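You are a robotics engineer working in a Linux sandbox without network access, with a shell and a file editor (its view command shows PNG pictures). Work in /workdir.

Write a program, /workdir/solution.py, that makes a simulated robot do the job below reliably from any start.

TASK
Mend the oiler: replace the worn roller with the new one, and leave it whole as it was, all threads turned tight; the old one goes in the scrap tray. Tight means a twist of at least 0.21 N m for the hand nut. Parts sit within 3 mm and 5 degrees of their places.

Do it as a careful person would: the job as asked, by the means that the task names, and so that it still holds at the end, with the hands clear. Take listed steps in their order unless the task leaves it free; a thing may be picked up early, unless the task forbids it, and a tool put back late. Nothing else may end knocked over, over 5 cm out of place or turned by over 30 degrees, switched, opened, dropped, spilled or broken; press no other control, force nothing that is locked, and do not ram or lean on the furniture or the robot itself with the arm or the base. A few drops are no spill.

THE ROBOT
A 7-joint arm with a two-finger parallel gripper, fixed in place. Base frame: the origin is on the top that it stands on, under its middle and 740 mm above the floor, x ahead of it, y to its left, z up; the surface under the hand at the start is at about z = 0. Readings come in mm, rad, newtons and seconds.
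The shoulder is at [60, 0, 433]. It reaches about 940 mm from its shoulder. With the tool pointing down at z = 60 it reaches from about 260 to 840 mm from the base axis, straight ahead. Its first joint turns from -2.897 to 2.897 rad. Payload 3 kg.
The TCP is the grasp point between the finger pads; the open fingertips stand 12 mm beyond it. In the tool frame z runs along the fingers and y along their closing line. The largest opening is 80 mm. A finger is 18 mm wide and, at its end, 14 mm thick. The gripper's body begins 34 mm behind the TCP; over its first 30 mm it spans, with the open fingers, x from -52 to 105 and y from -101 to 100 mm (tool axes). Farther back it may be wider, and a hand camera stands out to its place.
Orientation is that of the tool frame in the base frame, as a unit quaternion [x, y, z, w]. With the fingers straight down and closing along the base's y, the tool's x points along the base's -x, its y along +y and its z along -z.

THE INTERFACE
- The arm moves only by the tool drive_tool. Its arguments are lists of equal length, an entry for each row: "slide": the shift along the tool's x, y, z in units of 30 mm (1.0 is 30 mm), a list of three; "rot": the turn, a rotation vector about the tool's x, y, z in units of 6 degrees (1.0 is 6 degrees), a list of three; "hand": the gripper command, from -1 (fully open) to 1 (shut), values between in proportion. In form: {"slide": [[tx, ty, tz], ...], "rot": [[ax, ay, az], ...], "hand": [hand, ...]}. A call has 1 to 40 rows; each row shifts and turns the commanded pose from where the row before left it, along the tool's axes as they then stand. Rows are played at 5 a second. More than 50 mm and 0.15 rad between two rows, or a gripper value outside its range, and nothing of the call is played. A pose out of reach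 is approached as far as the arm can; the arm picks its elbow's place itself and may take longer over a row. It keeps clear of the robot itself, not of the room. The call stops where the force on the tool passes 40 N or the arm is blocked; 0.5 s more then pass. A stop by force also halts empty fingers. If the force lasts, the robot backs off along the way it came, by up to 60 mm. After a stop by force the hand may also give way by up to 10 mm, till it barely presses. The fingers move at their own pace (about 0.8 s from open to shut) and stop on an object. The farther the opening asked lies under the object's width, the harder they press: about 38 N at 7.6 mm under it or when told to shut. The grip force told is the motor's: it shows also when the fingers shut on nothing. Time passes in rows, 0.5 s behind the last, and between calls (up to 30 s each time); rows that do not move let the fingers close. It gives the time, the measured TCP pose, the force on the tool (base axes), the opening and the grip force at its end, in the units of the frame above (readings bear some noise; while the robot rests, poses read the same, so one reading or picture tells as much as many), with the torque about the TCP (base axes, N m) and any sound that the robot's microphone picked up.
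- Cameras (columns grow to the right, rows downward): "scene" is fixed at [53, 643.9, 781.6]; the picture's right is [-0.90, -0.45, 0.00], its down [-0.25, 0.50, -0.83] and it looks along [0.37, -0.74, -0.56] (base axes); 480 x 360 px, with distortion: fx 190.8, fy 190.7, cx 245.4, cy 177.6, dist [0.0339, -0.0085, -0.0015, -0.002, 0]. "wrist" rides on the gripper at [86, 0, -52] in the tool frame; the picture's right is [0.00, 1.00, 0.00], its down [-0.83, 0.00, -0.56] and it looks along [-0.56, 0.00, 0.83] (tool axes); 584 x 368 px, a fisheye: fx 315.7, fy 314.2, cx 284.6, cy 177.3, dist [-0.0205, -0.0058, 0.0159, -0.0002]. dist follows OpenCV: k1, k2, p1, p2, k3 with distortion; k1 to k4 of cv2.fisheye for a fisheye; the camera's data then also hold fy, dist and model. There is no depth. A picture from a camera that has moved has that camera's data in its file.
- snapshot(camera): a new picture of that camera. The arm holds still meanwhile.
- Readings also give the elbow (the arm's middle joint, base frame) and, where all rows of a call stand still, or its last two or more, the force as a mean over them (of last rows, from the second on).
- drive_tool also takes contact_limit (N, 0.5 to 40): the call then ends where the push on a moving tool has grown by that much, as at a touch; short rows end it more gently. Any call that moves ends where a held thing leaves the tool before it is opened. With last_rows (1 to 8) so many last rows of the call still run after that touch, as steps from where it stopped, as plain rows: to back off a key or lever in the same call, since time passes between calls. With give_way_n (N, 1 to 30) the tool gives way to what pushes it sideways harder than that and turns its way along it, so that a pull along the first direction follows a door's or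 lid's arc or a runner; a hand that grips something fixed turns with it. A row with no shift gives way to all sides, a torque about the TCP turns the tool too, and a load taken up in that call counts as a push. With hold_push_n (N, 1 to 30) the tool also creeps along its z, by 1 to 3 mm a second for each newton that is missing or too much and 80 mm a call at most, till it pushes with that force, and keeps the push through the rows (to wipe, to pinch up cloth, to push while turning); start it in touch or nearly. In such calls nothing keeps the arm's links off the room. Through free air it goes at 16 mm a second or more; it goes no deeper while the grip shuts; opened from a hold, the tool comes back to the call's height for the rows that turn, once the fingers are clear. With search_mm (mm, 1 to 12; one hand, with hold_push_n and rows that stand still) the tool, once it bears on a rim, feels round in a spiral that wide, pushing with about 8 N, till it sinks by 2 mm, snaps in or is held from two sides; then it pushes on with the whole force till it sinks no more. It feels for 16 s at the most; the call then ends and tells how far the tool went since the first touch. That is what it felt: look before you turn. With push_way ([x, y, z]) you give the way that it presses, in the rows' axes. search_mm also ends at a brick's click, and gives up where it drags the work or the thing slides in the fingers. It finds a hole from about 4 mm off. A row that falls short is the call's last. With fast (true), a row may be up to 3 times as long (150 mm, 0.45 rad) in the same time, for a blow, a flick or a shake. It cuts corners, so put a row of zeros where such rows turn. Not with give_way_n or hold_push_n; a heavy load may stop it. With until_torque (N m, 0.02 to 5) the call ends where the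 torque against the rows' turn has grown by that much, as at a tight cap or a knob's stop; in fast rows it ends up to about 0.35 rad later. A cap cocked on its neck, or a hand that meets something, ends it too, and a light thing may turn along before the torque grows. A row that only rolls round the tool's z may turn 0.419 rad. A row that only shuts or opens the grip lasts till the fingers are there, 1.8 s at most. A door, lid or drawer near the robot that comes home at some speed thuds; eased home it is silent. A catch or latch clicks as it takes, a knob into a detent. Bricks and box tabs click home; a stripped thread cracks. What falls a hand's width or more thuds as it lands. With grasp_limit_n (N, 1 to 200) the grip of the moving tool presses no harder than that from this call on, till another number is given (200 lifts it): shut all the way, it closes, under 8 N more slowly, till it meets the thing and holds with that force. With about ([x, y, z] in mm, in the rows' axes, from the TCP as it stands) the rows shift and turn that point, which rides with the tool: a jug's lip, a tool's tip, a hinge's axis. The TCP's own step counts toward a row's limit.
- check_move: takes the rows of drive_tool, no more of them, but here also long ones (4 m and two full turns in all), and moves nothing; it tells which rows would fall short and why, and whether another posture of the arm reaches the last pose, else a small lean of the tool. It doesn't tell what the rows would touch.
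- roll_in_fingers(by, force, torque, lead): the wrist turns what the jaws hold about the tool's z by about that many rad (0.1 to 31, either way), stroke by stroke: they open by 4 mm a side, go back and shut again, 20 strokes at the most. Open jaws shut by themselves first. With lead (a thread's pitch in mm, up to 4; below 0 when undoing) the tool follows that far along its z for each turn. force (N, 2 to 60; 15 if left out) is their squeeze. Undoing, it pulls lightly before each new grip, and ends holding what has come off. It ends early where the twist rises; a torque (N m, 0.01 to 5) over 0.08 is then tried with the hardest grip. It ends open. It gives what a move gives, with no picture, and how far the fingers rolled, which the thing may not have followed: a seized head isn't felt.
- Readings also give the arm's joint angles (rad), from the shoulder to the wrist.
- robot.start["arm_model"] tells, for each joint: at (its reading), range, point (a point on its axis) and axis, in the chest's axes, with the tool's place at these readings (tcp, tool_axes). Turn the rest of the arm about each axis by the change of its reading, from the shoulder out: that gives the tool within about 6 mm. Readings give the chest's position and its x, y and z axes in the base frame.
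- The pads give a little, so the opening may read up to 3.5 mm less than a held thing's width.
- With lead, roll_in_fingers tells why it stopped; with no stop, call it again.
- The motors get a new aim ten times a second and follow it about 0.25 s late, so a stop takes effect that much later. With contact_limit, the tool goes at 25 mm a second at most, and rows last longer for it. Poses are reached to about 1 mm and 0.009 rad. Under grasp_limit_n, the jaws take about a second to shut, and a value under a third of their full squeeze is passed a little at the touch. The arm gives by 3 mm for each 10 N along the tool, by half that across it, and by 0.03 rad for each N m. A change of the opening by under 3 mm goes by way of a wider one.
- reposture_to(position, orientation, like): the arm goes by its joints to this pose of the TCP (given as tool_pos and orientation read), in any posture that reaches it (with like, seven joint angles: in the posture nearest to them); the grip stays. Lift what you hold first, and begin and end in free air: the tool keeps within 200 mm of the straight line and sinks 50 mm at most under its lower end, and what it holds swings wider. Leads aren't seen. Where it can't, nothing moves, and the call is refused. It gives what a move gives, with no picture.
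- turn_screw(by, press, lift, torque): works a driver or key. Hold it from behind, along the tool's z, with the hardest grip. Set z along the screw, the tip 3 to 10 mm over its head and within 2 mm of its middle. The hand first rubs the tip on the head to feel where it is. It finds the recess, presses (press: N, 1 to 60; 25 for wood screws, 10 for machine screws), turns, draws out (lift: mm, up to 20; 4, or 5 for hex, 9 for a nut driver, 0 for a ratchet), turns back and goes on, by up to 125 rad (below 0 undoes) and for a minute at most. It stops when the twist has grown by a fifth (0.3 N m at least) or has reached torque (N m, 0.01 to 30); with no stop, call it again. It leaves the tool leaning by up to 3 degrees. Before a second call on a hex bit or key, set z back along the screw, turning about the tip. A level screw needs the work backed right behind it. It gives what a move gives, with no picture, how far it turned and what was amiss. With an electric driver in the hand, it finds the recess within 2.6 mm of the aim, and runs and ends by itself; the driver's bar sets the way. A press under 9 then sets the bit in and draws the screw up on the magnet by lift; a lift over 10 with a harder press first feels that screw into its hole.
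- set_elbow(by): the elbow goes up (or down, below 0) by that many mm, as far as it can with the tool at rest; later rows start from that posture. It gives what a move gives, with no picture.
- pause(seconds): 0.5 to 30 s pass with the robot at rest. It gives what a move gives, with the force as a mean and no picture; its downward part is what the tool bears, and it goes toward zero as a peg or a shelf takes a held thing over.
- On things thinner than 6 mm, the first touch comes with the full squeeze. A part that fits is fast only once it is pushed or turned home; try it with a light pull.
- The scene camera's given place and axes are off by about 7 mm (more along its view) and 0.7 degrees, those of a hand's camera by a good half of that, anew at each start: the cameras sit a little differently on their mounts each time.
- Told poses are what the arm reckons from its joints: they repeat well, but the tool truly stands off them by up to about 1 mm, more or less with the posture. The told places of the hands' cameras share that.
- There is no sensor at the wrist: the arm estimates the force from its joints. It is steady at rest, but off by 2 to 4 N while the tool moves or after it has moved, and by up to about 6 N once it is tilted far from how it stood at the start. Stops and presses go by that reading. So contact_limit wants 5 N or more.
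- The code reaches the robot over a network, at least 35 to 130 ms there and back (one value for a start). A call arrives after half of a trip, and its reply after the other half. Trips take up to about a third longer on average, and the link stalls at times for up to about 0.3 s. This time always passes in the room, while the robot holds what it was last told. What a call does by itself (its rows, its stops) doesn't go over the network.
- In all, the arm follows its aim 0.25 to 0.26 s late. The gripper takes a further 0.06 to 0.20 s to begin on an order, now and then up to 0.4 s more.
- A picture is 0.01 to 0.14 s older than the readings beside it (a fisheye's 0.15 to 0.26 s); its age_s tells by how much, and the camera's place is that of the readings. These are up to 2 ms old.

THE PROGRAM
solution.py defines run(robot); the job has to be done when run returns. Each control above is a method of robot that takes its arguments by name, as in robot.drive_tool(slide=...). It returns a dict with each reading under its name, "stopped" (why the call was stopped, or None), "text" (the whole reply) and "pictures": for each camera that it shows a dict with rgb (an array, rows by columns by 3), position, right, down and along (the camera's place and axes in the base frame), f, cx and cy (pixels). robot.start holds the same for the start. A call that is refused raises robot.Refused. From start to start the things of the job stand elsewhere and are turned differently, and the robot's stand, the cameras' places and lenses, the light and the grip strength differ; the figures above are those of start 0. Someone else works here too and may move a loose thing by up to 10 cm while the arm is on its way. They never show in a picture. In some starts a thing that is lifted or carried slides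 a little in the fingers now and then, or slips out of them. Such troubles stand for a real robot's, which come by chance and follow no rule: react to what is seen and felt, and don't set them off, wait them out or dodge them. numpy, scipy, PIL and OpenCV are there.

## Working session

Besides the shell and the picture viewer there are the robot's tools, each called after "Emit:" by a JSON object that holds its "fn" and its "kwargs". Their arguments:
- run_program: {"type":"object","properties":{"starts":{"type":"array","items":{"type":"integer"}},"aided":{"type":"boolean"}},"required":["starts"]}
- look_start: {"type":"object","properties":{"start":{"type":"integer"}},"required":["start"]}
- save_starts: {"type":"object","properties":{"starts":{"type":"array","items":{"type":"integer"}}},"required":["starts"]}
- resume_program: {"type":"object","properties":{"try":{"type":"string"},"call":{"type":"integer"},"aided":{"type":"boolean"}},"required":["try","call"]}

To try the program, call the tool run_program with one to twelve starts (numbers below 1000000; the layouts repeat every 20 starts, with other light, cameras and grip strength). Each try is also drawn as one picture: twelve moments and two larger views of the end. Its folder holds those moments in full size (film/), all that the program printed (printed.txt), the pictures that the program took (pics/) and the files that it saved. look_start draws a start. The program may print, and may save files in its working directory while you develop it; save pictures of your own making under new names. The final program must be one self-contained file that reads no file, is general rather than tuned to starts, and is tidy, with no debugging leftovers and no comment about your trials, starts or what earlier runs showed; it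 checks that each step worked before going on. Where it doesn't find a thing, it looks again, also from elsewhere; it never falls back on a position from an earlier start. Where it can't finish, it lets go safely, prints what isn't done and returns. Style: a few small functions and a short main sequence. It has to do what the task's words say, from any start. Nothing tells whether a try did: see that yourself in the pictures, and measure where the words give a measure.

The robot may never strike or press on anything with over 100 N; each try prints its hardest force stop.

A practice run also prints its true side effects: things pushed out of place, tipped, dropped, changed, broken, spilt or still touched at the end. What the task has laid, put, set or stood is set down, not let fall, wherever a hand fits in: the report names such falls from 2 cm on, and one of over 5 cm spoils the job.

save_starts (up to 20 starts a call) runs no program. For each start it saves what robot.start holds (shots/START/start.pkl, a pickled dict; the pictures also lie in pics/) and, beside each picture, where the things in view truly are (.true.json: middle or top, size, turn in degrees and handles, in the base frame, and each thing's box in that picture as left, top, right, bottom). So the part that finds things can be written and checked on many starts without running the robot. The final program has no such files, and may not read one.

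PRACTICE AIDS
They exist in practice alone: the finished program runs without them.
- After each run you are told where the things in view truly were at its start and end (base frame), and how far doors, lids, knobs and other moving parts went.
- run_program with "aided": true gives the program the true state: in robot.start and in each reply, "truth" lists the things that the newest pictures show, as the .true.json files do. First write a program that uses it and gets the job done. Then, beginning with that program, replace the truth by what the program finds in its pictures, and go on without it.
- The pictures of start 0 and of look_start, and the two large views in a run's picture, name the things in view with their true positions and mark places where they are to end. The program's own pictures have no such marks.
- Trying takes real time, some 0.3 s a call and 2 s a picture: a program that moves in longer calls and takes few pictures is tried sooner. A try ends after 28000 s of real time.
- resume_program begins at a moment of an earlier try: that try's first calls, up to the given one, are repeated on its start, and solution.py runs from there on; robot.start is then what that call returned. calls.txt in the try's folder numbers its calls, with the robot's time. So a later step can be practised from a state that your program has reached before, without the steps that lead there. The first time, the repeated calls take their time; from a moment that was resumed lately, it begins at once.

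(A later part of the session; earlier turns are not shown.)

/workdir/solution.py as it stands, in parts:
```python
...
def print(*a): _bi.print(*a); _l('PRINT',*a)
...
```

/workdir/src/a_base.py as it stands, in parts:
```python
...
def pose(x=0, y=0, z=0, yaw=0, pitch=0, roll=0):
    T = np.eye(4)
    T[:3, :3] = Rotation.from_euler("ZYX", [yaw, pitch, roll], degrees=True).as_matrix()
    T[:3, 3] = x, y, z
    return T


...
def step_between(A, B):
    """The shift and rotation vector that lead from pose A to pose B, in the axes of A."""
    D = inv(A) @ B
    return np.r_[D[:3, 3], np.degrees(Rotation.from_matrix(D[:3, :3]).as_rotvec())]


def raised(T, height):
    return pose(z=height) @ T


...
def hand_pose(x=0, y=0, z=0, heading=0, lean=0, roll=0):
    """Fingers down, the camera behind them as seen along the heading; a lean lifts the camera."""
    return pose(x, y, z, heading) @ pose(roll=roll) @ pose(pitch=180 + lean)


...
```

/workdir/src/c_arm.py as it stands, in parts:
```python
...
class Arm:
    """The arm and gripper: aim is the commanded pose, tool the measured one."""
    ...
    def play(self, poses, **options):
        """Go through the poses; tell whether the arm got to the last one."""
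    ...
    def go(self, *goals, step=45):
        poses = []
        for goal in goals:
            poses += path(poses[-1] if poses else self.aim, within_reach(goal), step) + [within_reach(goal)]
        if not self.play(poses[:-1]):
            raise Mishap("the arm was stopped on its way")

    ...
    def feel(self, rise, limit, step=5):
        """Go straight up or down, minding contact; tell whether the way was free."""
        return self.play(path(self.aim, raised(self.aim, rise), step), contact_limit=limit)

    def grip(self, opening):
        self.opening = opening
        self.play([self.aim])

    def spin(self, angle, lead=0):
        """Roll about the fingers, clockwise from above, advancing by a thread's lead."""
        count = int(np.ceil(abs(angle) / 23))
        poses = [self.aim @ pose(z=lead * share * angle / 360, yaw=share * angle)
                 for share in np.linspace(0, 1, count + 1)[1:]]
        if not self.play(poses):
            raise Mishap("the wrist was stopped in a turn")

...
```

Emit:
{"fn": "run_program", "kwargs": {"starts": [0,2,4,5,7,9,11,14], "aided": true}}

```text
start 0: the program ran to its end; ended at 348 s after 219 calls; force stops 0; side effects: none; picture: runs/012_start0/film.png
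truly, at the start (base frame, mm): new roller middle [508.0, -51.0, 21.0], turned 158.0 degrees; pressure roller middle [456.0, -180.0, 79.0], turned -45.0 degrees; oil bar middle [456.0, -180.0, 126.0], turned -45.0 degrees; hand nut middle [400.0, -124.0, 122.0], turned -45.0 degrees; hand nut middle [513.0, -237.0, 122.0], turned -45.0 degrees; worn roller middle [456.0, -180.0, 37.0], turned -45.0 degrees; scrap tray top [714.0, -311.0, 4.0], turned -48.0 degrees; pawl middle [275.0, -389.0, 14.0], turned -44.0 degrees
truly, at the end (base frame, mm): new roller middle [508.0, -51.0, 21.0], turned 158.0 degrees; pressure roller middle [395.0, 161.0, 21.0], turned -45.0 degrees; oil bar middle [400.0, -435.0, 24.0], turned -45.0 degrees; hand nut middle [345.0, -295.0, 8.0], turned -137.0 degrees; hand nut middle [487.0, -378.0, 8.0], turned -131.0 degrees; worn roller middle [715.0, -314.0, 25.0], turned 133.0 degrees; leaflet middle [758.0, -30.0, 133.0], turned -40.0 degrees
The worn roller: the scrap tray is not where it was.
The new roller: there is no room for the hand.
The new roller: there is no room for the hand.
The new roller: there is no room for the hand.
The new roller: there is no room for the hand.
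The new roller: there is no room for the hand.
Stopped: the new roller could not be dealt with. Not done: fit new roller, fit pressure roller, fit oil bar, screw_on second nut, screw_on first nut
END real 379 cpu 22

start 2: the program ran to its end; ended at 1157 s after 915 calls; force stops 0; side effects: none; picture: runs/012_start2/film.png
truly, at the start (base frame, mm): new roller middle [649.0, 154.0, 21.0], turned 57.0 degrees; oil bar middle [527.0, 251.0, 126.0], turned -135.0 degrees; hand nut middle [583.0, 307.0, 122.0], turned -135.0 degrees; hand nut middle [470.0, 194.0, 122.0], turned -135.0 degrees; worn roller middle [527.0, 251.0, 37.0], turned -135.0 degrees; scrap tray top [396.0, -7.0, 4.0], turned -138.0 degrees; scrap tray middle [396.0, -7.0, 18.0], turned -138.0 degrees; leaflet middle [813.0, 46.0, 133.0], turned -146.0 degrees
truly, at the end (base frame, mm): new roller middle [527.0, 251.0, 37.0], turned -135.0 degrees; oil bar middle [527.0, 251.0, 126.0], turned -135.0 degrees; hand nut middle [583.0, 307.0, 121.0], turned 151.0 degrees; hand nut middle [470.0, 194.0, 121.0], turned 145.0 degrees; worn roller middle [399.0, -9.0, 25.0], turned -138.0 degrees; scrap tray top [396.0, -7.0, 4.0], turned -138.0 degrees; scrap tray middle [396.0, -7.0, 18.0], turned -138.0 degrees; pawl middle [319.0, 432.0, 14.0], turned -134.0 degrees; leaflet middle [813.0, 46.0, 133.0], turned -146.0 degrees
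The second nut: it would not go in.
The second nut: it would not go in.
The second nut: it would not go in.
The second nut: it would not go in.
The first nut: it would not go in.
The first nut: it would not go in.
The oiler is mended.
END real 1476 cpu 96

start 4: the program ran to its end; ended at 458 s after 303 calls; force stops 0; side effects: oil roller is still touched; picture: runs/012_start4/film.png
truly, at the start (base frame, mm): new roller middle [432.0, 82.0, 21.0], turned -116.0 degrees; pressure roller middle [500.0, 245.0, 79.0], turned 0.0 degrees; oil bar middle [500.0, 245.0, 126.0], turned 0.0 degrees; hand nut middle [420.0, 245.0, 122.0], turned 0.0 degrees; hand nut middle [580.0, 245.0, 122.0], turned 0.0 degrees; worn roller middle [500.0, 245.0, 37.0], turned 0.0 degrees; scrap tray top [775.0, 335.0, 4.0], turned -3.0 degrees; pawl middle [519.0, -30.0, 14.0], turned 1.0 degrees; scrap tray middle [775.0, 335.0, 18.0], turned -3.0 degrees
truly, at the end (base frame, mm): new roller middle [500.0, 244.0, 37.0], turned -180.0 degrees; pressure roller middle [503.0, 245.0, 168.0], turned 1.0 degrees; oil bar middle [632.0, 42.0, 24.0], turned 7.0 degrees; hand nut middle [361.0, 386.0, 8.0], turned -103.0 degrees; hand nut middle [283.0, 306.0, 8.0], turned -92.0 degrees; worn roller middle [770.0, 339.0, 25.0], turned 177.0 degrees; scrap tray top [775.0, 335.0, 4.0], turned -3.0 degrees; pawl middle [519.0, -30.0, 14.0], turned 1.0 degrees; scrap tray middle [775.0, 335.0, 18.0], turned -3.0 degrees; leaflet middle [569.0, 628.0, 133.0], turned 4.0 degrees
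The oil bar: the arm was stopped on its way.
The pressure roller: it stuck on the way down.
The pressure roller: it stuck on the way down.
The pressure roller: it stuck on the way down.
The pressure roller: it stuck on the way down.
The pressure roller: it stuck on the way down.
Stopped: the pressure roller could not be dealt with. Not done: fit pressure roller, fit oil bar, screw_on second nut, screw_on first nut
END real 473 cpu 27

start 5: the program ran to its end; ended at 428 s after 325 calls; force stops 0; side effects: oil felt is still touched; picture: runs/012_start5/film.png
truly, at the start (base frame, mm): new roller middle [383.0, 73.0, 21.0], turned -90.0 degrees; pressure roller middle [491.0, -216.0, 79.0], turned -45.0 degrees; oil bar middle [491.0, -216.0, 126.0], turned -45.0 degrees; hand nut middle [435.0, -159.0, 122.0], turned -45.0 degrees; hand nut middle [548.0, -272.0, 122.0], turned -45.0 degrees; worn roller middle [491.0, -216.0, 37.0], turned -45.0 degrees; scrap tray top [750.0, -346.0, 4.0], turned -48.0 degrees; pawl middle [311.0, -424.0, 14.0], turned -44.0 degrees
truly, at the end (base frame, mm): new roller middle [489.0, -219.0, 166.0], turned 132.0 degrees; pressure roller middle [578.0, 208.0, 21.0], turned -45.0 degrees; oil bar middle [266.0, -300.0, 24.0], turned -45.0 degrees; hand nut middle [381.0, -331.0, 8.0], turned -132.0 degrees; hand nut middle [466.0, -416.0, 8.0], turned -125.0 degrees; worn roller middle [749.0, -348.0, 25.0], turned 132.0 degrees; pawl middle [311.0, -424.0, 14.0], turned -44.0 degrees; scrap tray middle [750.0, -346.0, 18.0], turned -48.0 degrees; leaflet middle [804.0, -68.0, 133.0], turned -39.0 degrees
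The new roller: it stuck on the way down.
The new roller: it stuck on the way down.
The new roller: it stuck on the way down.
The new roller: it stuck on the way down.
The new roller: it lies too far askew in the fingers.
Stopped: the new roller could not be dealt with. Not done: fit new roller, fit pressure roller, fit oil bar, screw_on second nut, screw_on first nut
END real 475 cpu 27

start 7: the program ran to its end; ended at 422 s after 272 calls; force stops 0; side effects: oil felt is still touched; picture: runs/012_start7/film.png
truly, at the start (base frame, mm): new roller middle [378.0, 247.0, 21.0], turned 102.0 degrees; pressure roller middle [550.0, 145.0, 79.0], turned 0.0 degrees; oil bar middle [550.0, 145.0, 126.0], turned 0.0 degrees; hand nut middle [470.0, 145.0, 122.0], turned 0.0 degrees; hand nut middle [630.0, 145.0, 122.0], turned 0.0 degrees; worn roller middle [550.0, 145.0, 37.0], turned 0.0 degrees; scrap tray top [825.0, 235.0, 4.0], turned -3.0 degrees; leaflet middle [489.0, 454.0, 133.0], turned 0.0 degrees
truly, at the end (base frame, mm): new roller middle [549.0, 143.0, 160.0], turned 0.0 degrees; pressure roller middle [167.0, 342.0, 21.0], turned 0.0 degrees; oil bar middle [690.0, -16.0, 24.0], turned 0.0 degrees; hand nut middle [553.0, -15.0, 8.0], turned -89.0 degrees; hand nut middle [433.0, -16.0, 8.0], turned -80.0 degrees; worn roller middle [818.0, 233.0, 25.0], turned 177.0 degrees; scrap tray top [825.0, 235.0, 4.0], turned -3.0 degrees; leaflet middle [489.0, 454.0, 133.0], turned 0.0 degrees; pawl middle [569.0, -130.0, 14.0], turned 1.0 degrees; scrap tray middle [825.0, 235.0, 18.0], turned -3.0 degrees
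The new roller: it stuck on the way down.
The new roller: it stuck on the way down.
The new roller: it stuck on the way down.
The new roller: it stuck on the way down.
The new roller: it stuck on the way down.
Stopped: the new roller could not be dealt with. Not done: fit new roller, fit pressure roller, fit oil bar, screw_on second nut, screw_on first nut
END real 435 cpu 24

start 9: the program ran to its end; ended at 280 s after 163 calls; force stops 0; side effects: oil bar is still touched; picture: runs/012_start9/film.png
truly, at the start (base frame, mm): new roller middle [228.0, 683.0, 21.0], turned -17.0 degrees; pressure roller middle [245.0, 400.0, 79.0], turned -90.0 degrees; oil bar middle [245.0, 400.0, 126.0], turned -90.0 degrees; hand nut middle [245.0, 480.0, 122.0], turned -90.0 degrees; hand nut middle [245.0, 320.0, 122.0], turned -90.0 degrees; worn roller middle [245.0, 400.0, 37.0], turned -90.0 degrees; scrap tray top [335.0, 125.0, 4.0], turned -93.0 degrees; leaflet middle [520.0, 377.0, 133.0], turned -88.0 degrees; scrap tray middle [335.0, 125.0, 18.0], turned -93.0 degrees
truly, at the end (base frame, mm): new roller middle [228.0, 683.0, 21.0], turned -17.0 degrees; pressure roller middle [245.0, 400.0, 79.0], turned -90.0 degrees; oil bar middle [86.0, 287.0, 165.0], turned -90.0 degrees; hand nut middle [45.0, 542.0, 8.0], turned -136.0 degrees; hand nut middle [85.0, 442.0, 8.0], turned -125.0 degrees; worn roller middle [245.0, 400.0, 37.0], turned -90.0 degrees; scrap tray top [335.0, 125.0, 4.0], turned -93.0 degrees; pawl middle [-30.0, 380.0, 14.0], turned -89.0 degrees; scrap tray middle [335.0, 125.0, 18.0], turned -93.0 degrees; leaflet middle [520.0, 377.0, 133.0], turned -88.0 degrees
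The oil bar: it cannot be made out between the fingers.
The oil bar: it cannot be made out between the fingers.
The oil bar: it cannot be made out between the fingers.
The oil bar: it cannot be made out between the fingers.
The oil bar: it cannot be made out between the fingers.
Stopped: the oil bar could not be dealt with. Not done: lay_aside oil bar, lay_aside pressure roller, scrap worn roller, fit new roller, fit pressure roller, fit oil bar, screw_on second nut, screw_on first nut
END real 329 cpu 18

start 11: the program ran to its end; ended at 137 s after 82 calls; force stops 0; side effects: none; picture: runs/012_start11/film.png
truly, at the start (base frame, mm): new roller middle [695.0, 139.0, 21.0], turned 64.0 degrees; pressure roller middle [385.0, 39.0, 79.0], turned -135.0 degrees; oil bar middle [385.0, 39.0, 126.0], turned -135.0 degrees; hand nut middle [442.0, 95.0, 122.0], turned -135.0 degrees; hand nut middle [329.0, -18.0, 122.0], turned -135.0 degrees; worn roller middle [385.0, 39.0, 37.0], turned -135.0 degrees; scrap tray top [255.0, -219.0, 4.0], turned -138.0 degrees; leaflet middle [582.0, -249.0, 133.0], turned -127.0 degrees
truly, at the end (base frame, mm): new roller middle [695.0, 139.0, 21.0], turned 64.0 degrees; pressure roller middle [385.0, 39.0, 79.0], turned -135.0 degrees; oil bar middle [385.0, 39.0, 126.0], turned -135.0 degrees; hand nut middle [442.0, 95.0, 122.0], turned -135.0 degrees; hand nut middle [329.0, -18.0, 126.0], turned -27.0 degrees; worn roller middle [385.0, 39.0, 37.0], turned -135.0 degrees; scrap tray top [255.0, -219.0, 4.0], turned -138.0 degrees; scrap tray middle [255.0, -219.0, 18.0], turned -138.0 degrees; pawl middle [177.0, 219.0, 14.0], turned -134.0 degrees; leaflet middle [582.0, -249.0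, 133.0], turned -127.0 degrees
The first nut: the wrist was stopped in a turn.
The first nut: the wrist was stopped in a turn.
The first nut: the wrist was stopped in a turn.
The first nut: the wrist was stopped in a turn.
The first nut: the wrist was stopped in a turn.
Stopped: the first nut could not be dealt with. Not done: lay_aside first nut, lay_aside second nut, lay_aside oil bar, lay_aside pressure roller, scrap worn roller, fit new roller, fit pressure roller, fit oil bar, screw_on second nut, screw_on first nut
END real 143 cpu 8

start 14: the program ran to its end; ended at 960 s after 693 calls; force stops 1, the hardest at 40 N; side effects: none; picture: runs/012_start14/film.png
truly, at the start (base frame, mm): new roller middle [326.0, 320.0, 21.0], turned -145.0 degrees; pressure roller middle [450.0, 195.0, 79.0], turned 0.0 degrees; oil bar middle [450.0, 195.0, 126.0], turned 0.0 degrees; hand nut middle [370.0, 195.0, 122.0], turned 0.0 degrees; hand nut middle [530.0, 195.0, 122.0], turned 0.0 degrees; worn roller middle [450.0, 195.0, 37.0], turned 0.0 degrees; scrap tray top [725.0, 285.0, 4.0], turned -3.0 degrees
truly, at the end (base frame, mm): new roller middle [450.0, 195.0, 37.0], turned 0.0 degrees; pressure roller middle [450.0, 195.0, 79.0], turned 0.0 degrees; oil bar middle [451.0, 195.0, 126.0], turned 0.0 degrees; hand nut middle [370.0, 195.0, 129.0], turned -104.0 degrees; hand nut middle [530.0, 195.0, 121.0], turned -116.0 degrees; worn roller middle [728.0, 287.0, 25.0], turned 177.0 degrees; scrap tray top [725.0, 285.0, 4.0], turned -3.0 degrees; pawl middle [469.0, -80.0, 14.0], turned 1.0 degrees; scrap tray middle [725.0, 285.0, 18.0], turned -3.0 degrees
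The new roller: it stuck on the way down.
The pressure roller: it stuck on the way down.
The first nut: it would not go in.
The first nut: it would not go in.
The first nut: it slipped out of the fingers.
The first nut: there is no room for the hand.
Stopped: the first nut was not found. Not done: screw_on first nut
END real 1082 cpu 68
```

```bash
cd /workdir && cat > dev/sec.sh <<'E'
#!/bin/sh
# sec.sh run name step_occurrence lines
awk -v n="$2" -v k="${3:-1}" -v m="${4:-40}" 'index($0,"== persist [\x27" n)==1{c++} c>=k&&p<m{print;p++}' /workdir/runs/$1/log.txt | grep -v "check:" | cut -c1-${5:-190}
E
chmod +x dev/sec.sh; dev/sec.sh 012_start7 "new roller" 1 62
```

```text
== persist ['new roller'] real 320
== take ['new roller'] real 320
 312.8 #197 drive n25 [385.1, 215.9, 105.5] F [-0.1, -0.5, 2.0] Tz 0.1 gap 57.3 0.0   
 313.8 #198 drive n1 [385.0, 215.9, 105.5] F [0.2, -2.1, 1.9] Tz 0.01 gap 63.4 0.1   
       PIC 19
       locate ROLLER [377.99 247.65  20.87 102.23  -0.17   0.  ] moved [ 0.63 -0.16  0.18 -0.1  -0.07  0.1 ] q 0.85
 315.1 #200 drive n1 [386.1, 216.5, 105.7] F [0.2, -1.0, 1.6] Tz 0.11 gap 63.4 0.0   
 318.1 #201 drive n12 10 [386.2, 216.6, 47.4] F [0.4, -0.5, 2.4] Tz -0.15 gap 63.4 0.0   
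 318.9 #202 drive n1 [386.1, 216.7, 47.6] F [0.6, -0.7, 2.1] Tz -0.13 gap 63.4 0.1   
 319.6 #203 drive n1 [385.4, 217.7, 47.5] F [0.4, -0.8, 1.1] Tz -0.2 gap 63.4 0.1   
 320.4 #204 drive n1 [384.3, 218.1, 47.2] F [0.2, 0.3, 0.2] Tz -0.14 gap 63.4 0.1   
 321.6 #205 drive n3 10 [384.8, 218.3, 36.1] F [-1.3, 1.2, 1.2] Tz -0.03 gap 63.4 0.0   
 323.1 #206 drive n1 [384.4, 218.3, 36.0] F [-0.6, 0.0, 0.1] Tz 0.01 gap 38.4 38.7   
 325.7 #207 drive n10 20 [383.2, 218.5, 80.0] F [0.8, 0.8, -2.5] Tz -0.09 gap 38.4 39.0   
       PIC 20
       locate ROLLER [376.58 244.03  69.46 101.73   1.26  -2.31] moved [-3.74  0.67  4.96 -2.14  1.09 -0.42] q 0.35
       locate ROLLER [371.47 247.45  62.89 101.01   0.66  -1.49] moved [ 0.7   4.96 -1.58 -1.32  0.5  -1.16] q 0.8
       INHAND new roller [ -9.27  -0.12 -19.13 -19.43  16.12   1.52] oil [-178.22  102.63   63.28  100.88    0.71   -1.48] truth [([374.0, 246.0, 65.0], 100.0, 1)]
== enter [] real 339
 331.1 #210 drive n19 [519.8, 137.1, 165.0] F [-0.4, -0.2, -2.1] Tz -0.08 gap 38.4 38.5   
== line_up [] real 343
 332.1 #211 drive n2 [519.7, 137.6, 149.4] F [-0.4, -0.5, -3.0] Tz 0.07 gap 38.4 38.7   
       PIC 21
       locate ROLLER [550.26 144.62 133.24   0.3   -0.13   0.27] moved [-0.33  0.49  0.32  0.24  0.07  0.11] q 0.8
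       INHAND new roller [ -9.54   0.46 -18.91 -19.19  16.21   1.58] oil [  0.33  -0.58 133.7    0.17  -0.13   0.23] truth [([549.0, 142.0, 135.0], -1.0, 1)]
       locate oiler [550.6  145.34  -0.2    0.21   0.02   0.06] moved [0.66 0.03 0.25 0.02 0.03 0.08] q 0.69
 333.9 #214 drive n1 [521.0, 137.3, 149.3] F [-1.0, -0.8, -2.4] Tz -0.22 gap 38.4 39.1   
 334.7 #215 drive n1 [520.9, 137.2, 149.2] F [-1.0, -0.8, -2.6] Tz -0.15 gap 38.4 38.4   
 335.5 #216 drive n1 [519.7, 138.7, 149.1] F [-0.7, 0.1, -2.4] Tz -0.07 gap 38.4 38.1   
 336.3 #217 drive n1 [519.7, 138.7, 149.0] F [-0.4, 0.1, -2.4] Tz -0.08 gap 38.4 38.2   
 338.2 #218 drive n7 10 [520.2, 138.8, 136.6] F [0.4, 1.1, -3.2] Tz 0.0 gap 38.4 38.8   
       PIC 22
       locate ROLLER [550.8  145.67 120.61   0.31  -0.26   0.54] moved [ 0.04 -0.15  0.16  0.26 -0.13  0.01] q 0.77
       INHAND new roller [ -9.44   0.37 -18.72 -18.92  16.09   1.58] oil [  0.87   0.46 121.06   0.18  -0.26   0.49] truth [([550.0, 144.0, 122.0], -1.0, 0)]
 342.6 #220 drive n16 10 [520.6, 139.6, 57.3] F [-1.4, 3.1, -2.4] Tz 0.22 gap 38.2 38.6   
PRINT The new roller: it stuck on the way down.
== recover ['new roller'] real 356
 348.0 #221 drive n24 25 [519.7, 138.4, 175.8] F [0.0, -1.4, -2.6] Tz -0.17 gap 38.2 38.0   
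== enter [] real 360
 349.7 #223 drive n5 [519.9, 137.1, 165.4] F [1.0, -0.2, -4.4] Tz 0.06 gap 38.2 37.8   
== line_up [] real 361
 350.7 #224 drive n2 [519.5, 137.2, 149.9] F [1.0, 1.1, -2.6] Tz 0.03 gap 38.2 37.8   
       PIC 23
       locate ROLLER [549.81 143.68 134.24   0.47   0.34   0.07] moved [-0.34 -0.17  0.33 -0.09  0.69  0.37] q 0.84
       INHAND new roller [ -9.67   0.33 -18.28 -18.97  16.84   1.84] oil [ -0.13  -1.51 134.69   0.33   0.34   0.03] truth [([549.0, 143.0, 135.0], 0.0, 1)]
       locate oiler [550.26 145.3   -0.15   0.18   0.01   0.05] moved [ 0.32 -0.    0.3   0.    0.01  0.04] q 0.74
 352.8 #227 drive n1 [520.3, 137.5, 149.4] F [0.9, 0.1, -3.4] Tz -0.13 gap 38.2 38.1   
 353.6 #228 drive n1 [520.1, 138.6, 149.5] F [0.7, -0.8, -3.1] Tz 0.01 gap 38.2 37.7   
 354.3 #229 drive n1 [520.1, 138.6, 149.4] F [0.8, -0.4, -2.8] Tz 0.04 gap 38.2 38.0   
 355.1 #230 drive n1 [520.1, 138.6, 149.4] F [0.8, -0.4, -2.8] Tz 0.0 gap 38.2 37.6   
 357.1 #231 drive n7 10 [519.6, 139.3, 137.4] F [0.1, 1.6, -4.0] Tz 0.06 gap 38.2 37.9   
       PIC 24
       locate ROLLER [550.4  145.85 121.57   0.38  -0.17   0.02] moved [ 0.34  0.32 -0.36  0.08 -0.11  0.32] q 0.79
       INHAND new roller [ -9.47   0.51 -18.8  -18.85  16.78   2.16] oil [  0.47   0.64 122.02   0.25  -0.16  -0.03] truth [([549.0, 144.0, 122.0], 0.0, 1)]
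 361.6 #233 drive n16 10 [519.6, 139.4, 58.1] F [0.5, 1.5, -2.8] Tz 0.17 gap 38.2 37.5   
PRINT The new roller: it stuck on the way down.
== recover ['new roller'] real 376
 366.9 #234 drive n24 25 [519.6, 139.1, 176.2] F [-0.4, 0.1, -4.2] Tz -0.28 gap 38.2 37.4   
== enter [] real 379
 368.6 #236 drive n5 [519.9, 137.1, 166.4] F [0.7, 0.4, -3.4] Tz 0.0 gap 38.2 38.0   
== line_up [] real 381
 369.6 #237 drive n2 [519.9, 137.6, 151.8] F [-0.5, 0.5, -2.6] Tz -0.09 gap 38.2 38.6   
```

```bash
cd /workdir && dev/sec.sh 012_start2 "second nut" 2 60; echo; grep -n "OUT\|stopped" runs/012_start11/log.txt runs/012_start4/log.txt | head -5 | cut -c1-250
```

```text
== persist ['second nut'] real 487
== take ['second nut'] real 487
 461.4 #319 drive n17 [328.2, 275.2, 84.6] F [-1.1, -0.8, 2.6] Tz 0.07 gap 47.6 0.0   
 462.7 #320 drive n1 [328.1, 275.2, 84.7] F [0.0, -0.4, 2.5] Tz 0.06 gap 50.7 0.1   
       PIC 37
       locate NUT [330.28 277.02  10.91  45.6   -0.07  -0.04] moved [ 1.32 -0.86  0.41 -0.04 -0.07 -0.01] q 0.94
 463.9 #322 drive n1 [329.5, 275.5, 84.7] F [-0.5, -1.7, 3.1] Tz -0.02 gap 50.7 0.0   
 466.9 #323 drive n12 10 [329.5, 275.3, 26.7] F [0.4, -0.2, 2.6] Tz 0.14 gap 50.7 0.1   
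 467.7 #324 drive n1 [329.6, 275.4, 26.9] F [0.3, -0.6, 2.5] Tz 0.1 gap 50.7 0.0   
 468.4 #325 drive n1 [330.1, 276.3, 26.8] F [0.1, -0.2, 2.4] Tz 0.1 gap 50.7 0.0   
 469.2 #326 drive n1 [330.5, 277.0, 26.8] F [-1.3, 0.7, 2.8] Tz 0.06 gap 50.7 0.0   
 470.4 #327 drive n3 10 [330.9, 277.0, 14.9] F [-1.2, -1.1, 3.3] Tz 0.1 gap 50.7 0.1   
 471.5 #328 drive n1 [330.5, 276.5, 15.0] F [-0.1, -0.6, 2.0] Tz 0.03 gap 26.5 37.9   
 473.9 #329 drive n9 20 [330.2, 276.6, 60.3] F [-0.5, -1.1, 3.1] Tz -0.12 gap 26.5 37.7   
       PIC 38
       locate NUT [330.06 276.22  57.51  45.6    0.98  -0.32] moved [ 0.05 -0.62  1.61 -0.32  0.98 -0.  ] q 0.79
       INHAND second nut [-0.37 -0.16  0.71 -0.21  0.94  0.06] oil [-119.42  158.72   56.84   -0.01    0.97   -0.3 ] truth [([331.0, 277.0, 53.0], 178.0, 0), ([414.0, 363.0, 8.0], -180.0, 0)
== enter [] real 505
 477.7 #332 drive n13 [582.5, 306.4, 161.8] F [-1.5, -1.2, 2.0] Tz -0.12 gap 26.5 37.7   
== line_up [] real 509
 478.7 #333 drive n2 [583.2, 306.5, 147.4] F [0.0, -0.9, 1.4] Tz -0.16 gap 26.5 38.1   
       PIC 39
       locate NUT [583.19 306.38 144.17  45.7    0.47  -0.42] moved [ 0.23  0.1  -0.43  0.04  0.42 -0.  ] q 0.78
       INHAND second nut [-0.15 -0.07  0.27 -0.17  1.36  0.06] oil [ 79.19  -1.08 143.52   0.09   0.45  -0.41] truth [([583.0, 307.0, 140.0], 178.0, 1), ([414.0, 363.0, 8.0], -180.0, 0)]
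       locate oiler [527.56 250.31   0.85  45.56  -0.01   0.  ] moved [ 0.24 -0.51  0.19  0.02 -0.02 -0.05] q 0.8
 480.6 #336 drive n1 [583.3, 305.6, 147.0] F [-0.3, -1.4, 0.8] Tz -0.08 gap 26.5 38.3   
 481.4 #337 drive n1 [583.1, 307.2, 148.3] F [-0.8, -1.3, 1.9] Tz -0.11 gap 26.5 38.2   
 482.1 #338 drive n1 [583.1, 307.0, 148.2] F [-0.5, -1.3, 2.1] Tz -0.07 gap 26.5 38.2   
 482.9 #339 drive n1 [583.8, 307.9, 148.0] F [-1.0, -1.6, 2.2] Tz -0.13 gap 26.5 37.3   
 484.8 #340 drive n6 10 [584.1, 307.3, 141.6] F [-0.3, -1.9, 3.8] Tz -0.05 gap 26.5 37.8 stopped in row 6: the force on the tool changed by as much as was asked; the commanded pos  
       PIC 40
       locate NUT [583.89 306.78 138.91  45.23  -0.05  -0.44] moved [-0.45 -0.15  0.54 -0.2  -0.07 -0.  ] q 0.81
       INHAND second nut [-0.58 -0.21  0.82 -0.38  1.29  0.06] oil [ 79.96  -1.29 138.26  -0.38  -0.06  -0.43] truth [([585.0, 308.0, 134.0], 178.0, 1), ([414.0, 363.0, 8.0], -180.0, 0)]
 486.2 #342 drive n2 25 [584.4, 307.5, 149.0] F [-0.5, 0.4, 1.5] Tz -0.18 gap 26.5 37.8   
== line_up [] real 524
 487.0 #343 drive n1 [582.9, 308.8, 145.5] F [0.2, -1.4, 3.7] Tz -0.09 gap 26.5 37.7   
       PIC 41
       locate NUT [582.14 307.53 143.34  45.75   0.58   0.27] moved [-0.91 -0.15  0.53  0.2   0.6  -0.  ] q 0.83
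       INHAND second nut [-1.49 -0.36  1.37 -0.18  1.89  0.05] oil [ 79.28   0.48 142.69   0.14   0.57   0.28] truth [([583.0, 310.0, 138.0], 178.0, 1), ([414.0, 363.0, 8.0], -180.0, 0)]
       locate oiler [527.54 249.96   1.14  45.55   0.06  -0.01] moved [-0.02 -0.75  0.47 -0.    0.04 -0.05] q 0.8
 488.6 #346 drive n1 [584.6, 309.3, 145.6] F [0.0, -1.2, 1.7] Tz -0.09 gap 26.5 37.9   
 489.4 #347 drive n1 [584.6, 309.3, 145.6] F [0.5, -0.5, 2.2] Tz -0.09 gap 26.5 37.7   
 490.1 #348 drive n1 [585.4, 308.9, 145.5] F [1.5, -1.6, 3.1] Tz -0.12 gap 26.5 37.6   
 490.9 #349 drive n1 [585.4, 308.9, 145.5] F [1.6, -1.5, 3.2] Tz -0.12 gap 26.5 37.2   
 492.6 #350 drive n6 10 [585.6, 309.5, 142.2] F [-0.8, -2.0, 3.9] Tz 0.04 gap 26.5 37.9 stopped in row 5: the force on the tool changed by as much as was asked; the commanded pos  
       PIC 42
       locate NUT [585.04 308.62 139.83  45.75  -0.12   0.37] moved [ 0.4   0.12 -0.19  0.07 -0.19  0.  ] q 0.83
       INHAND second nut [-1.09 -0.24  1.17 -0.11  1.7   0.05] oil [ 82.08  -0.83 139.19   0.14  -0.13   0.38] truth [([586.0, 310.0, 135.0], 178.0, 2), ([414.0, 363.0, 8.0], -180.0, 0)]
 493.9 #352 drive n2 25 [585.1, 309.4, 148.2] F [0.8, -0.4, 2.6] Tz 0.0 gap 26.5 37.6   
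== line_up [] real 538
 494.6 #353 drive n1 [583.0, 308.5, 145.7] F [0.3, -1.2, 0.5] Tz 0.0 gap 26.5 38.2   
       PIC 43
       locate NUT [582.45 307.14 143.27  45.74  -0.01  -0.24] moved [-0.34 -0.32 -0.07 -0.1   0.15  0.  ] q 0.82
       INHAND second nut [-1.43 -0.56  1.11 -0.21  1.84  0.05] oil [ 79.21  -0.02 142.62   0.13  -0.02  -0.23] truth [([584.0, 309.0, 138.0], 178.0, 2), ([414.0, 363.0, 8.0], -180.0, 0)]
       locate oiler [527.1  249.94   0.52  45.57   0.02  -0.02] moved [-0.34 -0.45 -0.14 -0.01  0.01 -0.04] q 0.8
 496.3 #356 drive n1 [582.1, 307.4, 145.3] F [0.2, -1.2, 2.6] Tz 0.07 gap 26.5 38.4   
 497.0 #357 drive n1 [583.0, 308.5, 145.1] F [-0.9, -0.1, 2.9] Tz 0.08 gap 26.5 38.0   
 497.8 #358 drive n1 [583.5, 307.8, 145.0] F [-2.1, -0.1, 3.5] Tz 0.09 gap 26.5 38.1   
 498.6 #359 drive n1 [583.5, 307.8, 145.0] F [-2.1, 0.1, 4.1] Tz 0.09 gap 26.5 38.2   
 500.3 #360 drive n6 10 [583.5, 307.1, 141.0] F [-1.7, -1.8, 2.4] Tz 0.16 gap 26.5 38.0 stopped in row 6: the force on the tool changed by as much as was asked; the commanded pos  

runs/012_start11/log.txt:42:  52.4 #39 drive n11 [328.1, -17.7, 130.2] F [-3.6, -4.5, 0.5] Tz -0.18 gap 27.0 38.6  OUT[-1.052, -1.721, 2.033, 2.96, 2.058, 1.637, -3.656] 
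runs/012_start11/log.txt:43:!! MISHAP in unscrew : the wrist was stopped in a turn
runs/012_start11/log.txt:44:PRINT The first nut: the wrist was stopped in a turn.
runs/012_start11/log.txt:47:  56.6 #41 drive n9 25 [328.4, -14.6, 164.4] F [0.9, -1.2, -0.5] Tz -0.08 gap 42.0 0.1  OUT[-1.037, -1.73, 1.895, 2.99, 1.913, 1.676, -3.646] 
runs/012_start11/log.txt:58:  73.8 #50 drive n11 [328.7, -18.1, 130.3] F [1.1, -8.8, 0.5] Tz -0.14 gap 27.2 37.4  OUT[-1.045, -1.728, 2.037, 2.96, 2.058, 1.639, -3.656] 
```

```bash
cd /workdir && head -c 700 runs/012_start7/calls.txt; echo; dev/sec.sh 012_start7 "first nut" 1 400 150 | grep -v "PIC\|locate\|INHAND" | awk 'NR<=16 || (NR>=36 && NR<=62)'
```

```text
1 0.1 s snapshot
2 1.6 s drive_tool
3 1.7 s check_move
4 4.7 s drive_tool
5 4.8 s snapshot
6 5.0 s check_move
7 7.8 s drive_tool
8 7.9 s snapshot
9 8.2 s check_move
10 11.1 s drive_tool
11 11.2 s snapshot
12 11.4 s check_move
13 14.2 s drive_tool
14 14.2 s snapshot
15 14.5 s check_move
16 15.9 s drive_tool
17 15.9 s snapshot
18 16.2 s check_move
19 19.8 s drive_tool
20 19.9 s snapshot
21 20.1 s check_move
22 23.7 s drive_tool
23 23.8 s snapshot
24 24.0 s check_move
25 26.6 s drive_tool
26 26.7 s snapshot
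27 33.8 s drive_tool
28 35.2 s drive_tool
29 36.0 s drive_tool
30 36.8 s drive_tool
31 37.5 s drive_tool
32 38.3 s drive_tool
33 39.9 s drive_tool
34 40.9 s drive_tool
35 43.7 s drive_tool
3
== persist ['first nut'] real 48
== unscrew ['first nut'] real 48
== straddle ['first nut'] real 48
  33.8 #27 drive n8 [470.0, 144.4, 152.5] F [-1.4, 1.1, 1.4] Tz -0.27 gap 80.0 0.1   
  35.2 #28 drive n1 [470.1, 144.6, 152.4] F [-0.2, 0.1, 0.4] Tz 0.04 gap 38.9 0.0   
  36.0 #29 drive n1 [470.2, 144.6, 149.8] F [0.5, 0.5, -0.5] Tz -0.07 gap 38.9 0.0   
  36.8 #30 drive n1 [470.0, 144.5, 149.8] F [0.1, 0.3, 0.1] Tz 0.01 gap 38.9 0.0   
  37.5 #31 drive n1 [470.4, 145.8, 149.8] F [0.6, 0.5, -0.5] Tz 0.07 gap 38.9 0.1   
  38.3 #32 drive n1 [470.1, 144.5, 149.5] F [0.9, 0.5, 0.1] Tz -0.01 gap 38.9 0.1   
  39.9 #33 drive n5 10 [469.9, 144.7, 127.6] F [-2.0, 1.1, 1.3] Tz -0.07 gap 38.9 0.0   
  40.9 #34 drive n1 [470.2, 144.7, 127.8] F [0.0, 1.0, 1.6] Tz -0.04 gap 27.1 38.5   
  43.7 #35 drive n11 [469.7, 144.7, 128.9] F [0.6, -0.5, 1.3] Tz -0.08 gap 27.1 39.2   
  44.7 #36 drive n1 [469.6, 144.8, 128.8] F [-0.1, -0.4, 1.8] Tz -0.15 gap 39.1 0.1   
  47.5 #37 drive n11 [469.5, 144.2, 129.0] F [-0.7, 1.1, -1.0] Tz -0.16 gap 39.1 0.0   
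  48.6 #38 drive n1 [470.0, 144.6, 128.7] F [2.0, 1.7, -0.8] Tz -0.29 gap 26.9 38.8   
  51.4 #39 drive n11 [469.7, 144.7, 129.6] F [-0.3, -0.2, -0.8] Tz -0.12 gap 26.9 38.9   
  90.7 #59 drive n11 [469.6, 144.8, 135.3] F [-1.2, -0.1, 0.0] Tz -0.11 gap 26.9 39.4   
  91.8 #60 drive n1 [469.6, 144.8, 135.2] F [-1.0, 0.2, 0.2] Tz -0.06 gap 38.9 0.1   
  94.6 #61 drive n11 [469.9, 144.9, 135.2] F [-0.4, 0.9, 1.7] Tz -0.16 gap 38.9 0.0   
  95.6 #62 drive n1 [470.0, 144.8, 135.2] F [1.4, 1.1, 1.8] Tz -0.08 gap 26.7 39.1   
  98.5 #63 drive n11 [470.0, 144.8, 136.2] F [-0.4, -0.4, 0.3] Tz -0.1 gap 26.5 38.9   
  99.5 #64 drive n1 [470.0, 144.8, 136.1] F [-0.8, -0.5, -0.3] Tz -0.16 gap 39.5 0.0   
 102.4 #65 drive n11 [469.8, 144.8, 136.5] F [-0.9, 0.4, 0.4] Tz -0.23 gap 39.5 0.1   
 103.4 #66 drive n1 [470.0, 144.9, 136.5] F [0.6, 1.2, 0.0] Tz -0.18 gap 27.1 38.8   
 106.3 #67 drive n11 [469.7, 145.1, 137.1] F [0.7, 0.5, 0.8] Tz -0.07 gap 27.1 39.6   
 108.1 #68 drive n6 8 [470.0, 144.8, 150.1] F [-0.7, -0.7, -1.3] Tz -0.44 gap 27.1 39.2   
 108.9 #69 drive n1 [469.8, 145.0, 149.8] F [-0.8, -0.8, -1.6] Tz -0.44 gap 27.1 38.7   
 109.9 #70 drive n2 20 [469.6, 144.0, 159.7] F [1.0, 1.4, 0.3] Tz -0.12 gap 27.1 39.6   
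== park [] real 136
 117.7 #73 drive n31 [551.6, -14.9, 61.7] F [-0.6, 0.0, -0.4] Tz -0.06 gap 27.1 39.0   
 119.0 #75 drive n1 [551.9, -15.2, 56.8] F [-0.3, -0.7, -0.1] Tz -0.11 gap 27.1 39.2   
 121.4 #76 drive n9 8 [551.9, -15.0, 15.8] F [-1.1, 0.2, 2.0] Tz -0.11 gap 27.1 39.0   
 122.3 #77 drive n1 [552.0, -15.0, 15.0] F [-0.7, 0.7, -1.5] Tz -0.05 gap 44.9 0.1   
 124.1 #78 drive n6 15 [551.5, -15.2, 44.8] F [-0.8, -0.4, -0.8] Tz -0.27 gap 44.9 0.0   
== persist ['second nut'] real 152
== unscrew ['second nut'] real 152
== straddle ['second nut'] real 152
 127.5 #79 drive n14 [629.9, 145.1, 155.1] F [-0.7, 0.8, 1.0] Tz 0.03 gap 44.9 0.0   
 128.5 #80 drive n1 [629.9, 145.0, 155.1] F [-0.3, 0.9, 0.8] Tz 0.02 gap 39.1 0.1   
 129.3 #81 drive n1 [629.8, 144.8, 151.7] F [0.5, 1.4, 1.6] Tz -0.03 gap 39.1 0.0   
 130.1 #82 drive n1 [629.8, 144.8, 151.8] F [0.6, 1.8, 1.5] Tz -0.05 gap 39.1 0.0   
 130.9 #83 drive n1 [629.9, 145.8, 151.7] F [0.6, 1.6, 1.9] Tz -0.05 gap 39.1 0.1   
 131.7 #84 drive n1 [629.9, 145.8, 151.7] F [0.6, 1.4, 1.8] Tz -0.07 gap 39.1 0.1   
```

```bash
cd /workdir && dev/sec.sh 012_start7 "oil bar" 1 100 170 | grep -v "PIC\|locate" | head -72
```

```text
== persist ['oil bar'] real 244
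== take ['oil bar'] real 244
 221.2 #132 drive n12 [549.9, 144.1, 181.2] F [-0.3, -0.1, 1.0] Tz 0.01 gap 45.6 0.0   
 222.2 #133 drive n1 [549.9, 143.9, 181.2] F [-0.3, 0.2, 0.8] Tz -0.08 gap 53.5 0.1   
 224.0 #134 drive n6 10 [550.1, 144.3, 153.5] F [-0.4, 0.5, 3.1] Tz -0.09 gap 53.5 0.0   
 224.8 #135 drive n1 [550.1, 144.3, 153.5] F [0.0, 1.0, 2.9] Tz -0.08 gap 53.5 0.0   
 225.5 #136 drive n1 [550.1, 144.3, 153.5] F [0.1, 1.0, 3.1] Tz -0.09 gap 53.5 0.1   
 226.3 #137 drive n1 [549.1, 145.8, 153.4] F [0.4, 0.3, 2.1] Tz -0.16 gap 53.5 0.0   
 227.1 #138 drive n1 [550.4, 145.3, 153.7] F [0.6, -0.4, 1.7] Tz -0.31 gap 53.5 0.0   
 228.3 #139 drive n3 10 [549.9, 145.0, 140.8] F [0.6, -0.2, 1.1] Tz -0.21 gap 53.5 0.0   
 229.5 #140 drive n1 [550.1, 145.1, 141.1] F [0.8, -0.7, 2.0] Tz -0.18 gap 31.7 39.2   
 231.5 #141 drive n7 20 [550.8, 144.6, 172.1] F [0.8, -0.6, -4.3] Tz -0.28 gap 31.7 39.1   
       INHAND oil bar [ 0.4   0.5  -3.71  0.04  0.19  0.18] oil [  1.29  -0.05 167.85  -0.01   0.07   0.22] truth [([551.0, 144.0, 157.0], 0.0, 0)]
== park [] real 255
 235.5 #144 drive n12 [690.3, -16.5, 88.8] F [0.1, 0.1, -1.3] Tz -0.04 gap 31.7 38.8   
       INHAND oil bar [ 0.56  0.45 -3.98 -0.02  0.49  0.29] oil [ 140.58 -161.63   84.39   -0.07    0.04   -0.11] truth [([690.0, -17.0, 74.0], 0.0, 1)]
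 236.9 #146 drive n1 [689.9, -16.4, 83.7] F [0.5, 0.6, -0.1] Tz -0.04 gap 31.7 39.1   
 239.3 #147 drive n9 8 [690.3, -16.1, 42.0] F [-0.9, -0.1, -1.8] Tz 0.07 gap 31.7 38.9   
 240.4 #148 drive n1 [690.3, -15.9, 42.2] F [-0.8, 0.3, 1.3] Tz -0.01 gap 47.7 0.1   
 242.2 #149 drive n6 15 [689.9, -15.5, 73.2] F [-1.1, 0.0, 1.0] Tz -0.04 gap 47.7 0.1   
== persist ['pressure roller'] real 266
== take ['pressure roller'] real 266
 245.1 #151 drive n11 [530.1, 144.0, 147.3] F [1.5, 0.0, 0.3] Tz -0.25 gap 47.7 0.0   
 246.1 #152 drive n1 [530.2, 143.9, 147.3] F [1.0, 0.2, 0.4] Tz -0.25 gap 63.6 0.0   
 248.7 #153 drive n10 10 [530.3, 143.9, 100.4] F [-0.1, -0.7, 1.7] Tz -0.18 gap 63.6 0.1   
 249.5 #154 drive n1 [530.4, 144.0, 100.7] F [-0.3, -0.6, 1.7] Tz -0.14 gap 63.6 0.1   
 250.3 #155 drive n1 [530.5, 144.8, 100.7] F [0.7, -0.4, 2.2] Tz -0.25 gap 63.6 0.1   
 251.1 #156 drive n1 [529.6, 145.0, 100.6] F [0.7, -0.5, 2.6] Tz -0.15 gap 63.6 0.1   
 251.8 #157 drive n1 [529.6, 145.0, 100.6] F [0.9, -0.4, 2.3] Tz -0.15 gap 63.6 0.1   
 253.0 #158 drive n3 10 [530.2, 144.9, 88.3] F [0.1, 0.2, 2.7] Tz -0.29 gap 63.6 0.1   
 254.7 #159 drive n1 [530.1, 144.7, 88.4] F [-1.3, -0.1, 4.8] Tz -0.17 gap 39.7 38.4   
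 257.3 #160 drive n10 20 [530.1, 145.0, 139.1] F [1.4, -0.2, -3.7] Tz -0.27 gap 39.7 39.3   
       INHAND pressure roller [ 2.29  0.05 -4.04 -0.39 -3.5   0.24] oil [  2.45  -0.07 129.01   0.37  -3.48  -0.5 ] truth [([550.0, 145.0, 130.0], 0.0, 0)]
== park [] real 279
 264.0 #163 drive n25 [148.3, 342.1, 81.9] F [0.6, -0.5, -2.6] Tz -0.14 gap 39.7 38.6   
       INHAND pressure roller [ 1.92 -0.29 -3.1  -0.16 -3.54  0.09] oil [-379.88  197.47   71.28   -0.27    0.01    0.21] truth [([167.0, 342.0, 71.0], 0.0, 4)]
 265.4 #165 drive n1 [148.9, 342.6, 75.6] F [-0.5, -1.1, -3.3] Tz -0.09 gap 39.7 38.9   
 267.8 #166 drive n9 8 [148.6, 342.5, 34.9] F [0.6, 0.6, -1.2] Tz -0.22 gap 39.7 38.3   
 268.8 #167 drive n1 [148.5, 342.5, 34.6] F [0.3, 0.6, 1.9] Tz -0.14 gap 57.8 0.1   
 270.7 #168 drive n6 15 [148.2, 342.6, 64.5] F [-0.1, -0.7, 2.3] Tz -0.17 gap 57.8 0.1   
== persist ['worn roller'] real 290
== take ['worn roller'] real 290
 276.4 #170 drive n24 [516.7, 143.1, 149.1] F [0.5, 0.4, 0.2] Tz -0.09 gap 57.8 0.1   
 277.4 #171 drive n1 [515.9, 143.2, 148.8] F [-0.5, 0.7, 0.1] Tz -0.11 gap 63.6 0.1   
 281.6 #172 drive n18 10 [517.1, 143.2, 60.3] F [-0.2, 1.3, 1.5] Tz -0.04 gap 63.6 0.2   
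 282.3 #173 drive n1 [517.1, 143.1, 60.5] F [-0.2, 1.1, 1.7] Tz -0.06 gap 63.6 0.2   
 283.1 #174 drive n1 [515.9, 144.8, 60.1] F [0.5, 0.6, 2.4] Tz -0.14 gap 63.6 0.0   
 283.9 #175 drive n1 [515.8, 144.8, 60.1] F [0.7, 0.8, 2.3] Tz -0.14 gap 63.6 0.1   
 284.7 #176 drive n1 [516.0, 145.1, 60.2] F [0.7, 1.0, 2.4] Tz -0.23 gap 63.6 0.1   
 285.9 #177 drive n3 10 [516.4, 145.2, 47.8] F [-0.3, 1.4, 1.1] Tz 0.25 gap 63.6 0.0   
 287.6 #178 drive n1 [516.0, 145.0, 47.7] F [0.7, 1.1, 1.1] Tz -0.13 gap 39.5 38.4   
 291.9 #179 drive n19 20 [516.5, 145.1, 139.9] F [-1.0, -0.7, -3.0] Tz -0.15 gap 39.5 38.7   
       INHAND worn roller [ 0.7  -0.01 -5.26  0.05  0.53 -0.54] oil [  1.29   0.04 128.66  -0.45   0.41   0.05] truth [([551.0, 145.0, 130.0], 0.0, 0)]
 299.0 #182 drive n28 [851.3, 233.7, 112.8] F [-0.2, 0.6, -5.0] Tz 0.0 gap 39.5 38.9   
       INHAND worn roller [ 0.74 -0.4  -7.66  0.51  0.71 -0.67] oil [266.88  89.57  98.98 176.92   0.73   0.74] truth [([818.0, 235.0, 101.0], 177.0, 1)]
 300.8 #184 drive n2 [851.8, 231.0, 85.3] F [0.3, 0.4, -3.2] Tz 0.1 gap 39.5 38.6   
 303.2 #185 drive n9 8 [851.5, 231.1, 43.9] F [-0.2, 0.5, -4.8] Tz 0.05 gap 39.5 38.3   
 304.4 #186 drive n1 [851.6, 231.1, 44.1] F [0.7, 0.5, -1.0] Tz 0.07 gap 57.3 0.2   
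 306.2 #187 drive n6 15 [851.4, 231.0, 73.6] F [1.2, 0.2, -1.3] Tz -0.03 gap 57.3 0.0   
== persist ['new roller'] real 320
== take ['new roller'] real 320
 312.8 #197 drive n25 [385.1, 215.9, 105.5] F [-0.1, -0.5, 2.0] Tz 0.1 gap 57.3 0.0   
 313.8 #198 drive n1 [385.0, 215.9, 105.5] F [0.2, -2.1, 1.9] Tz 0.01 gap 63.4 0.1   
 315.1 #200 drive n1 [386.1, 216.5, 105.7] F [0.2, -1.0, 1.6] Tz 0.11 gap 63.4 0.0   
 318.1 #201 drive n12 10 [386.2, 216.6, 47.4] F [0.4, -0.5, 2.4] Tz -0.15 gap 63.4 0.0   
 318.9 #202 drive n1 [386.1, 216.7, 47.6] F [0.6, -0.7, 2.1] Tz -0.13 gap 63.4 0.1   
 319.6 #203 drive n1 [385.4, 217.7, 47.5] F [0.4, -0.8, 1.1] Tz -0.2 gap 63.4 0.1   
 320.4 #204 drive n1 [384.3, 218.1, 47.2] F [0.2, 0.3, 0.2] Tz -0.14 gap 63.4 0.1   
 321.6 #205 drive n3 10 [384.8, 218.3, 36.1] F [-1.3, 1.2, 1.2] Tz -0.03 gap 63.4 0.0   
 323.1 #206 drive n1 [384.4, 218.3, 36.0] F [-0.6, 0.0, 0.1] Tz 0.01 gap 38.4 38.7   
 325.7 #207 drive n10 20 [383.2, 218.5, 80.0] F [0.8, 0.8, -2.5] Tz -0.09 gap 38.4 39.0   
       INHAND new roller [ -9.27  -0.12 -19.13 -19.43  16.12   1.52] oil [-178.22  102.63   63.28  100.88    0.71   -1.48] truth [([374.0, 246.0, 65.0], 100.0, 1)]
```

```bash
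cd /workdir && cat > dev/e10.py <<'E'


def run(robot):
    np.set_printoptions(suppress=True,precision=2,linewidth=250)
    arm=Arm(robot); f=open('log.txt','w')
    def err(t):
        print(t,arm.tool[:3,3]-arm.aim[:3,3],step_between(arm.aim,arm.tool)[3:],file=f)
    H=hand_pose(520,145,300,0,26)
    arm.go(H); err('go'); print(arm.reply['text'],file=f)
    for i in range(5):
        arm.go(raised(H,-40),step=10); err('plain down'); arm.go(H,step=10); err('plain up')
    for i in range(5):
        arm.feel(-40,10); err('feel down'); arm.feel(40,10); err('feel up')
    for i in range(3):
        arm.grip(30); err('grip'); arm.grip(70); err('grip')
    V=hand_pose(470,145,300,-55); arm.go(V); err('go')
    for i in range(5):
        arm.spin(-252,1.25); err('spin'); arm.spin(252); err('back')
    for i in range(4):
        arm.go(hand_pose(300,350,300,0,26)); err('far'); arm.go(H); err('home')
    rng=np.random.default_rng(0)
    for mode in ('direct','dither','vertical'):
        for i in range(10):
            G=pose(*rng.normal(size=2)*1.5)@H
            if mode=='direct': arm.play([G,G])
            if mode=='dither': arm.play([pose(*(r*pose(yaw=a)[:3,0]))@raised(G,r*(-1)**k*.7) for k,(r,a) in enumerate(zip(np.linspace(3,0,10),np.arange(10)*150))])
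            if mode=='vertical': arm.play([raised(G,z) for z in (6,6,4,2,0)])
            err(mode)
E
cat src/a_base.py src/c_arm.py dev/e10.py > solution.py
```

```text
(no output)
```

Emit:
{"fn": "run_program", "kwargs": {"starts": [7]}}

```text
start 7: the program ran to its end; ended at 150 s after 76 calls; force stops 0; side effects: none; picture: runs/013_start7/film.png
truly, at the start (base frame, mm): new roller middle [378.0, 247.0, 21.0], turned 102.0 degrees; pressure roller middle [550.0, 145.0, 79.0], turned 0.0 degrees; oil bar middle [550.0, 145.0, 126.0], turned 0.0 degrees; hand nut middle [470.0, 145.0, 122.0], turned 0.0 degrees; hand nut middle [630.0, 145.0, 122.0], turned 0.0 degrees; worn roller middle [550.0, 145.0, 37.0], turned 0.0 degrees; scrap tray top [825.0, 235.0, 4.0], turned -3.0 degrees; leaflet middle [489.0, 454.0, 133.0], turned 0.0 degrees
truly, at the end (base frame, mm): new roller middle [378.0, 247.0, 21.0], turned 102.0 degrees; pressure roller middle [550.0, 145.0, 79.0], turned 0.0 degrees; oil bar middle [550.0, 145.0, 126.0], turned 0.0 degrees; hand nut middle [470.0, 145.0, 122.0], turned 0.0 degrees; hand nut middle [630.0, 145.0, 122.0], turned 0.0 degrees; worn roller middle [550.0, 145.0, 37.0], turned 0.0 degrees; scrap tray top [825.0, 235.0, 4.0], turned -3.0 degrees; leaflet middle [489.0, 454.0, 133.0], turned 0.0 degrees; pawl middle [569.0, -130.0, 14.0], turned 1.0 degrees; scrap tray middle [825.0, 235.0, 18.0], turned -3.0 degrees
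```

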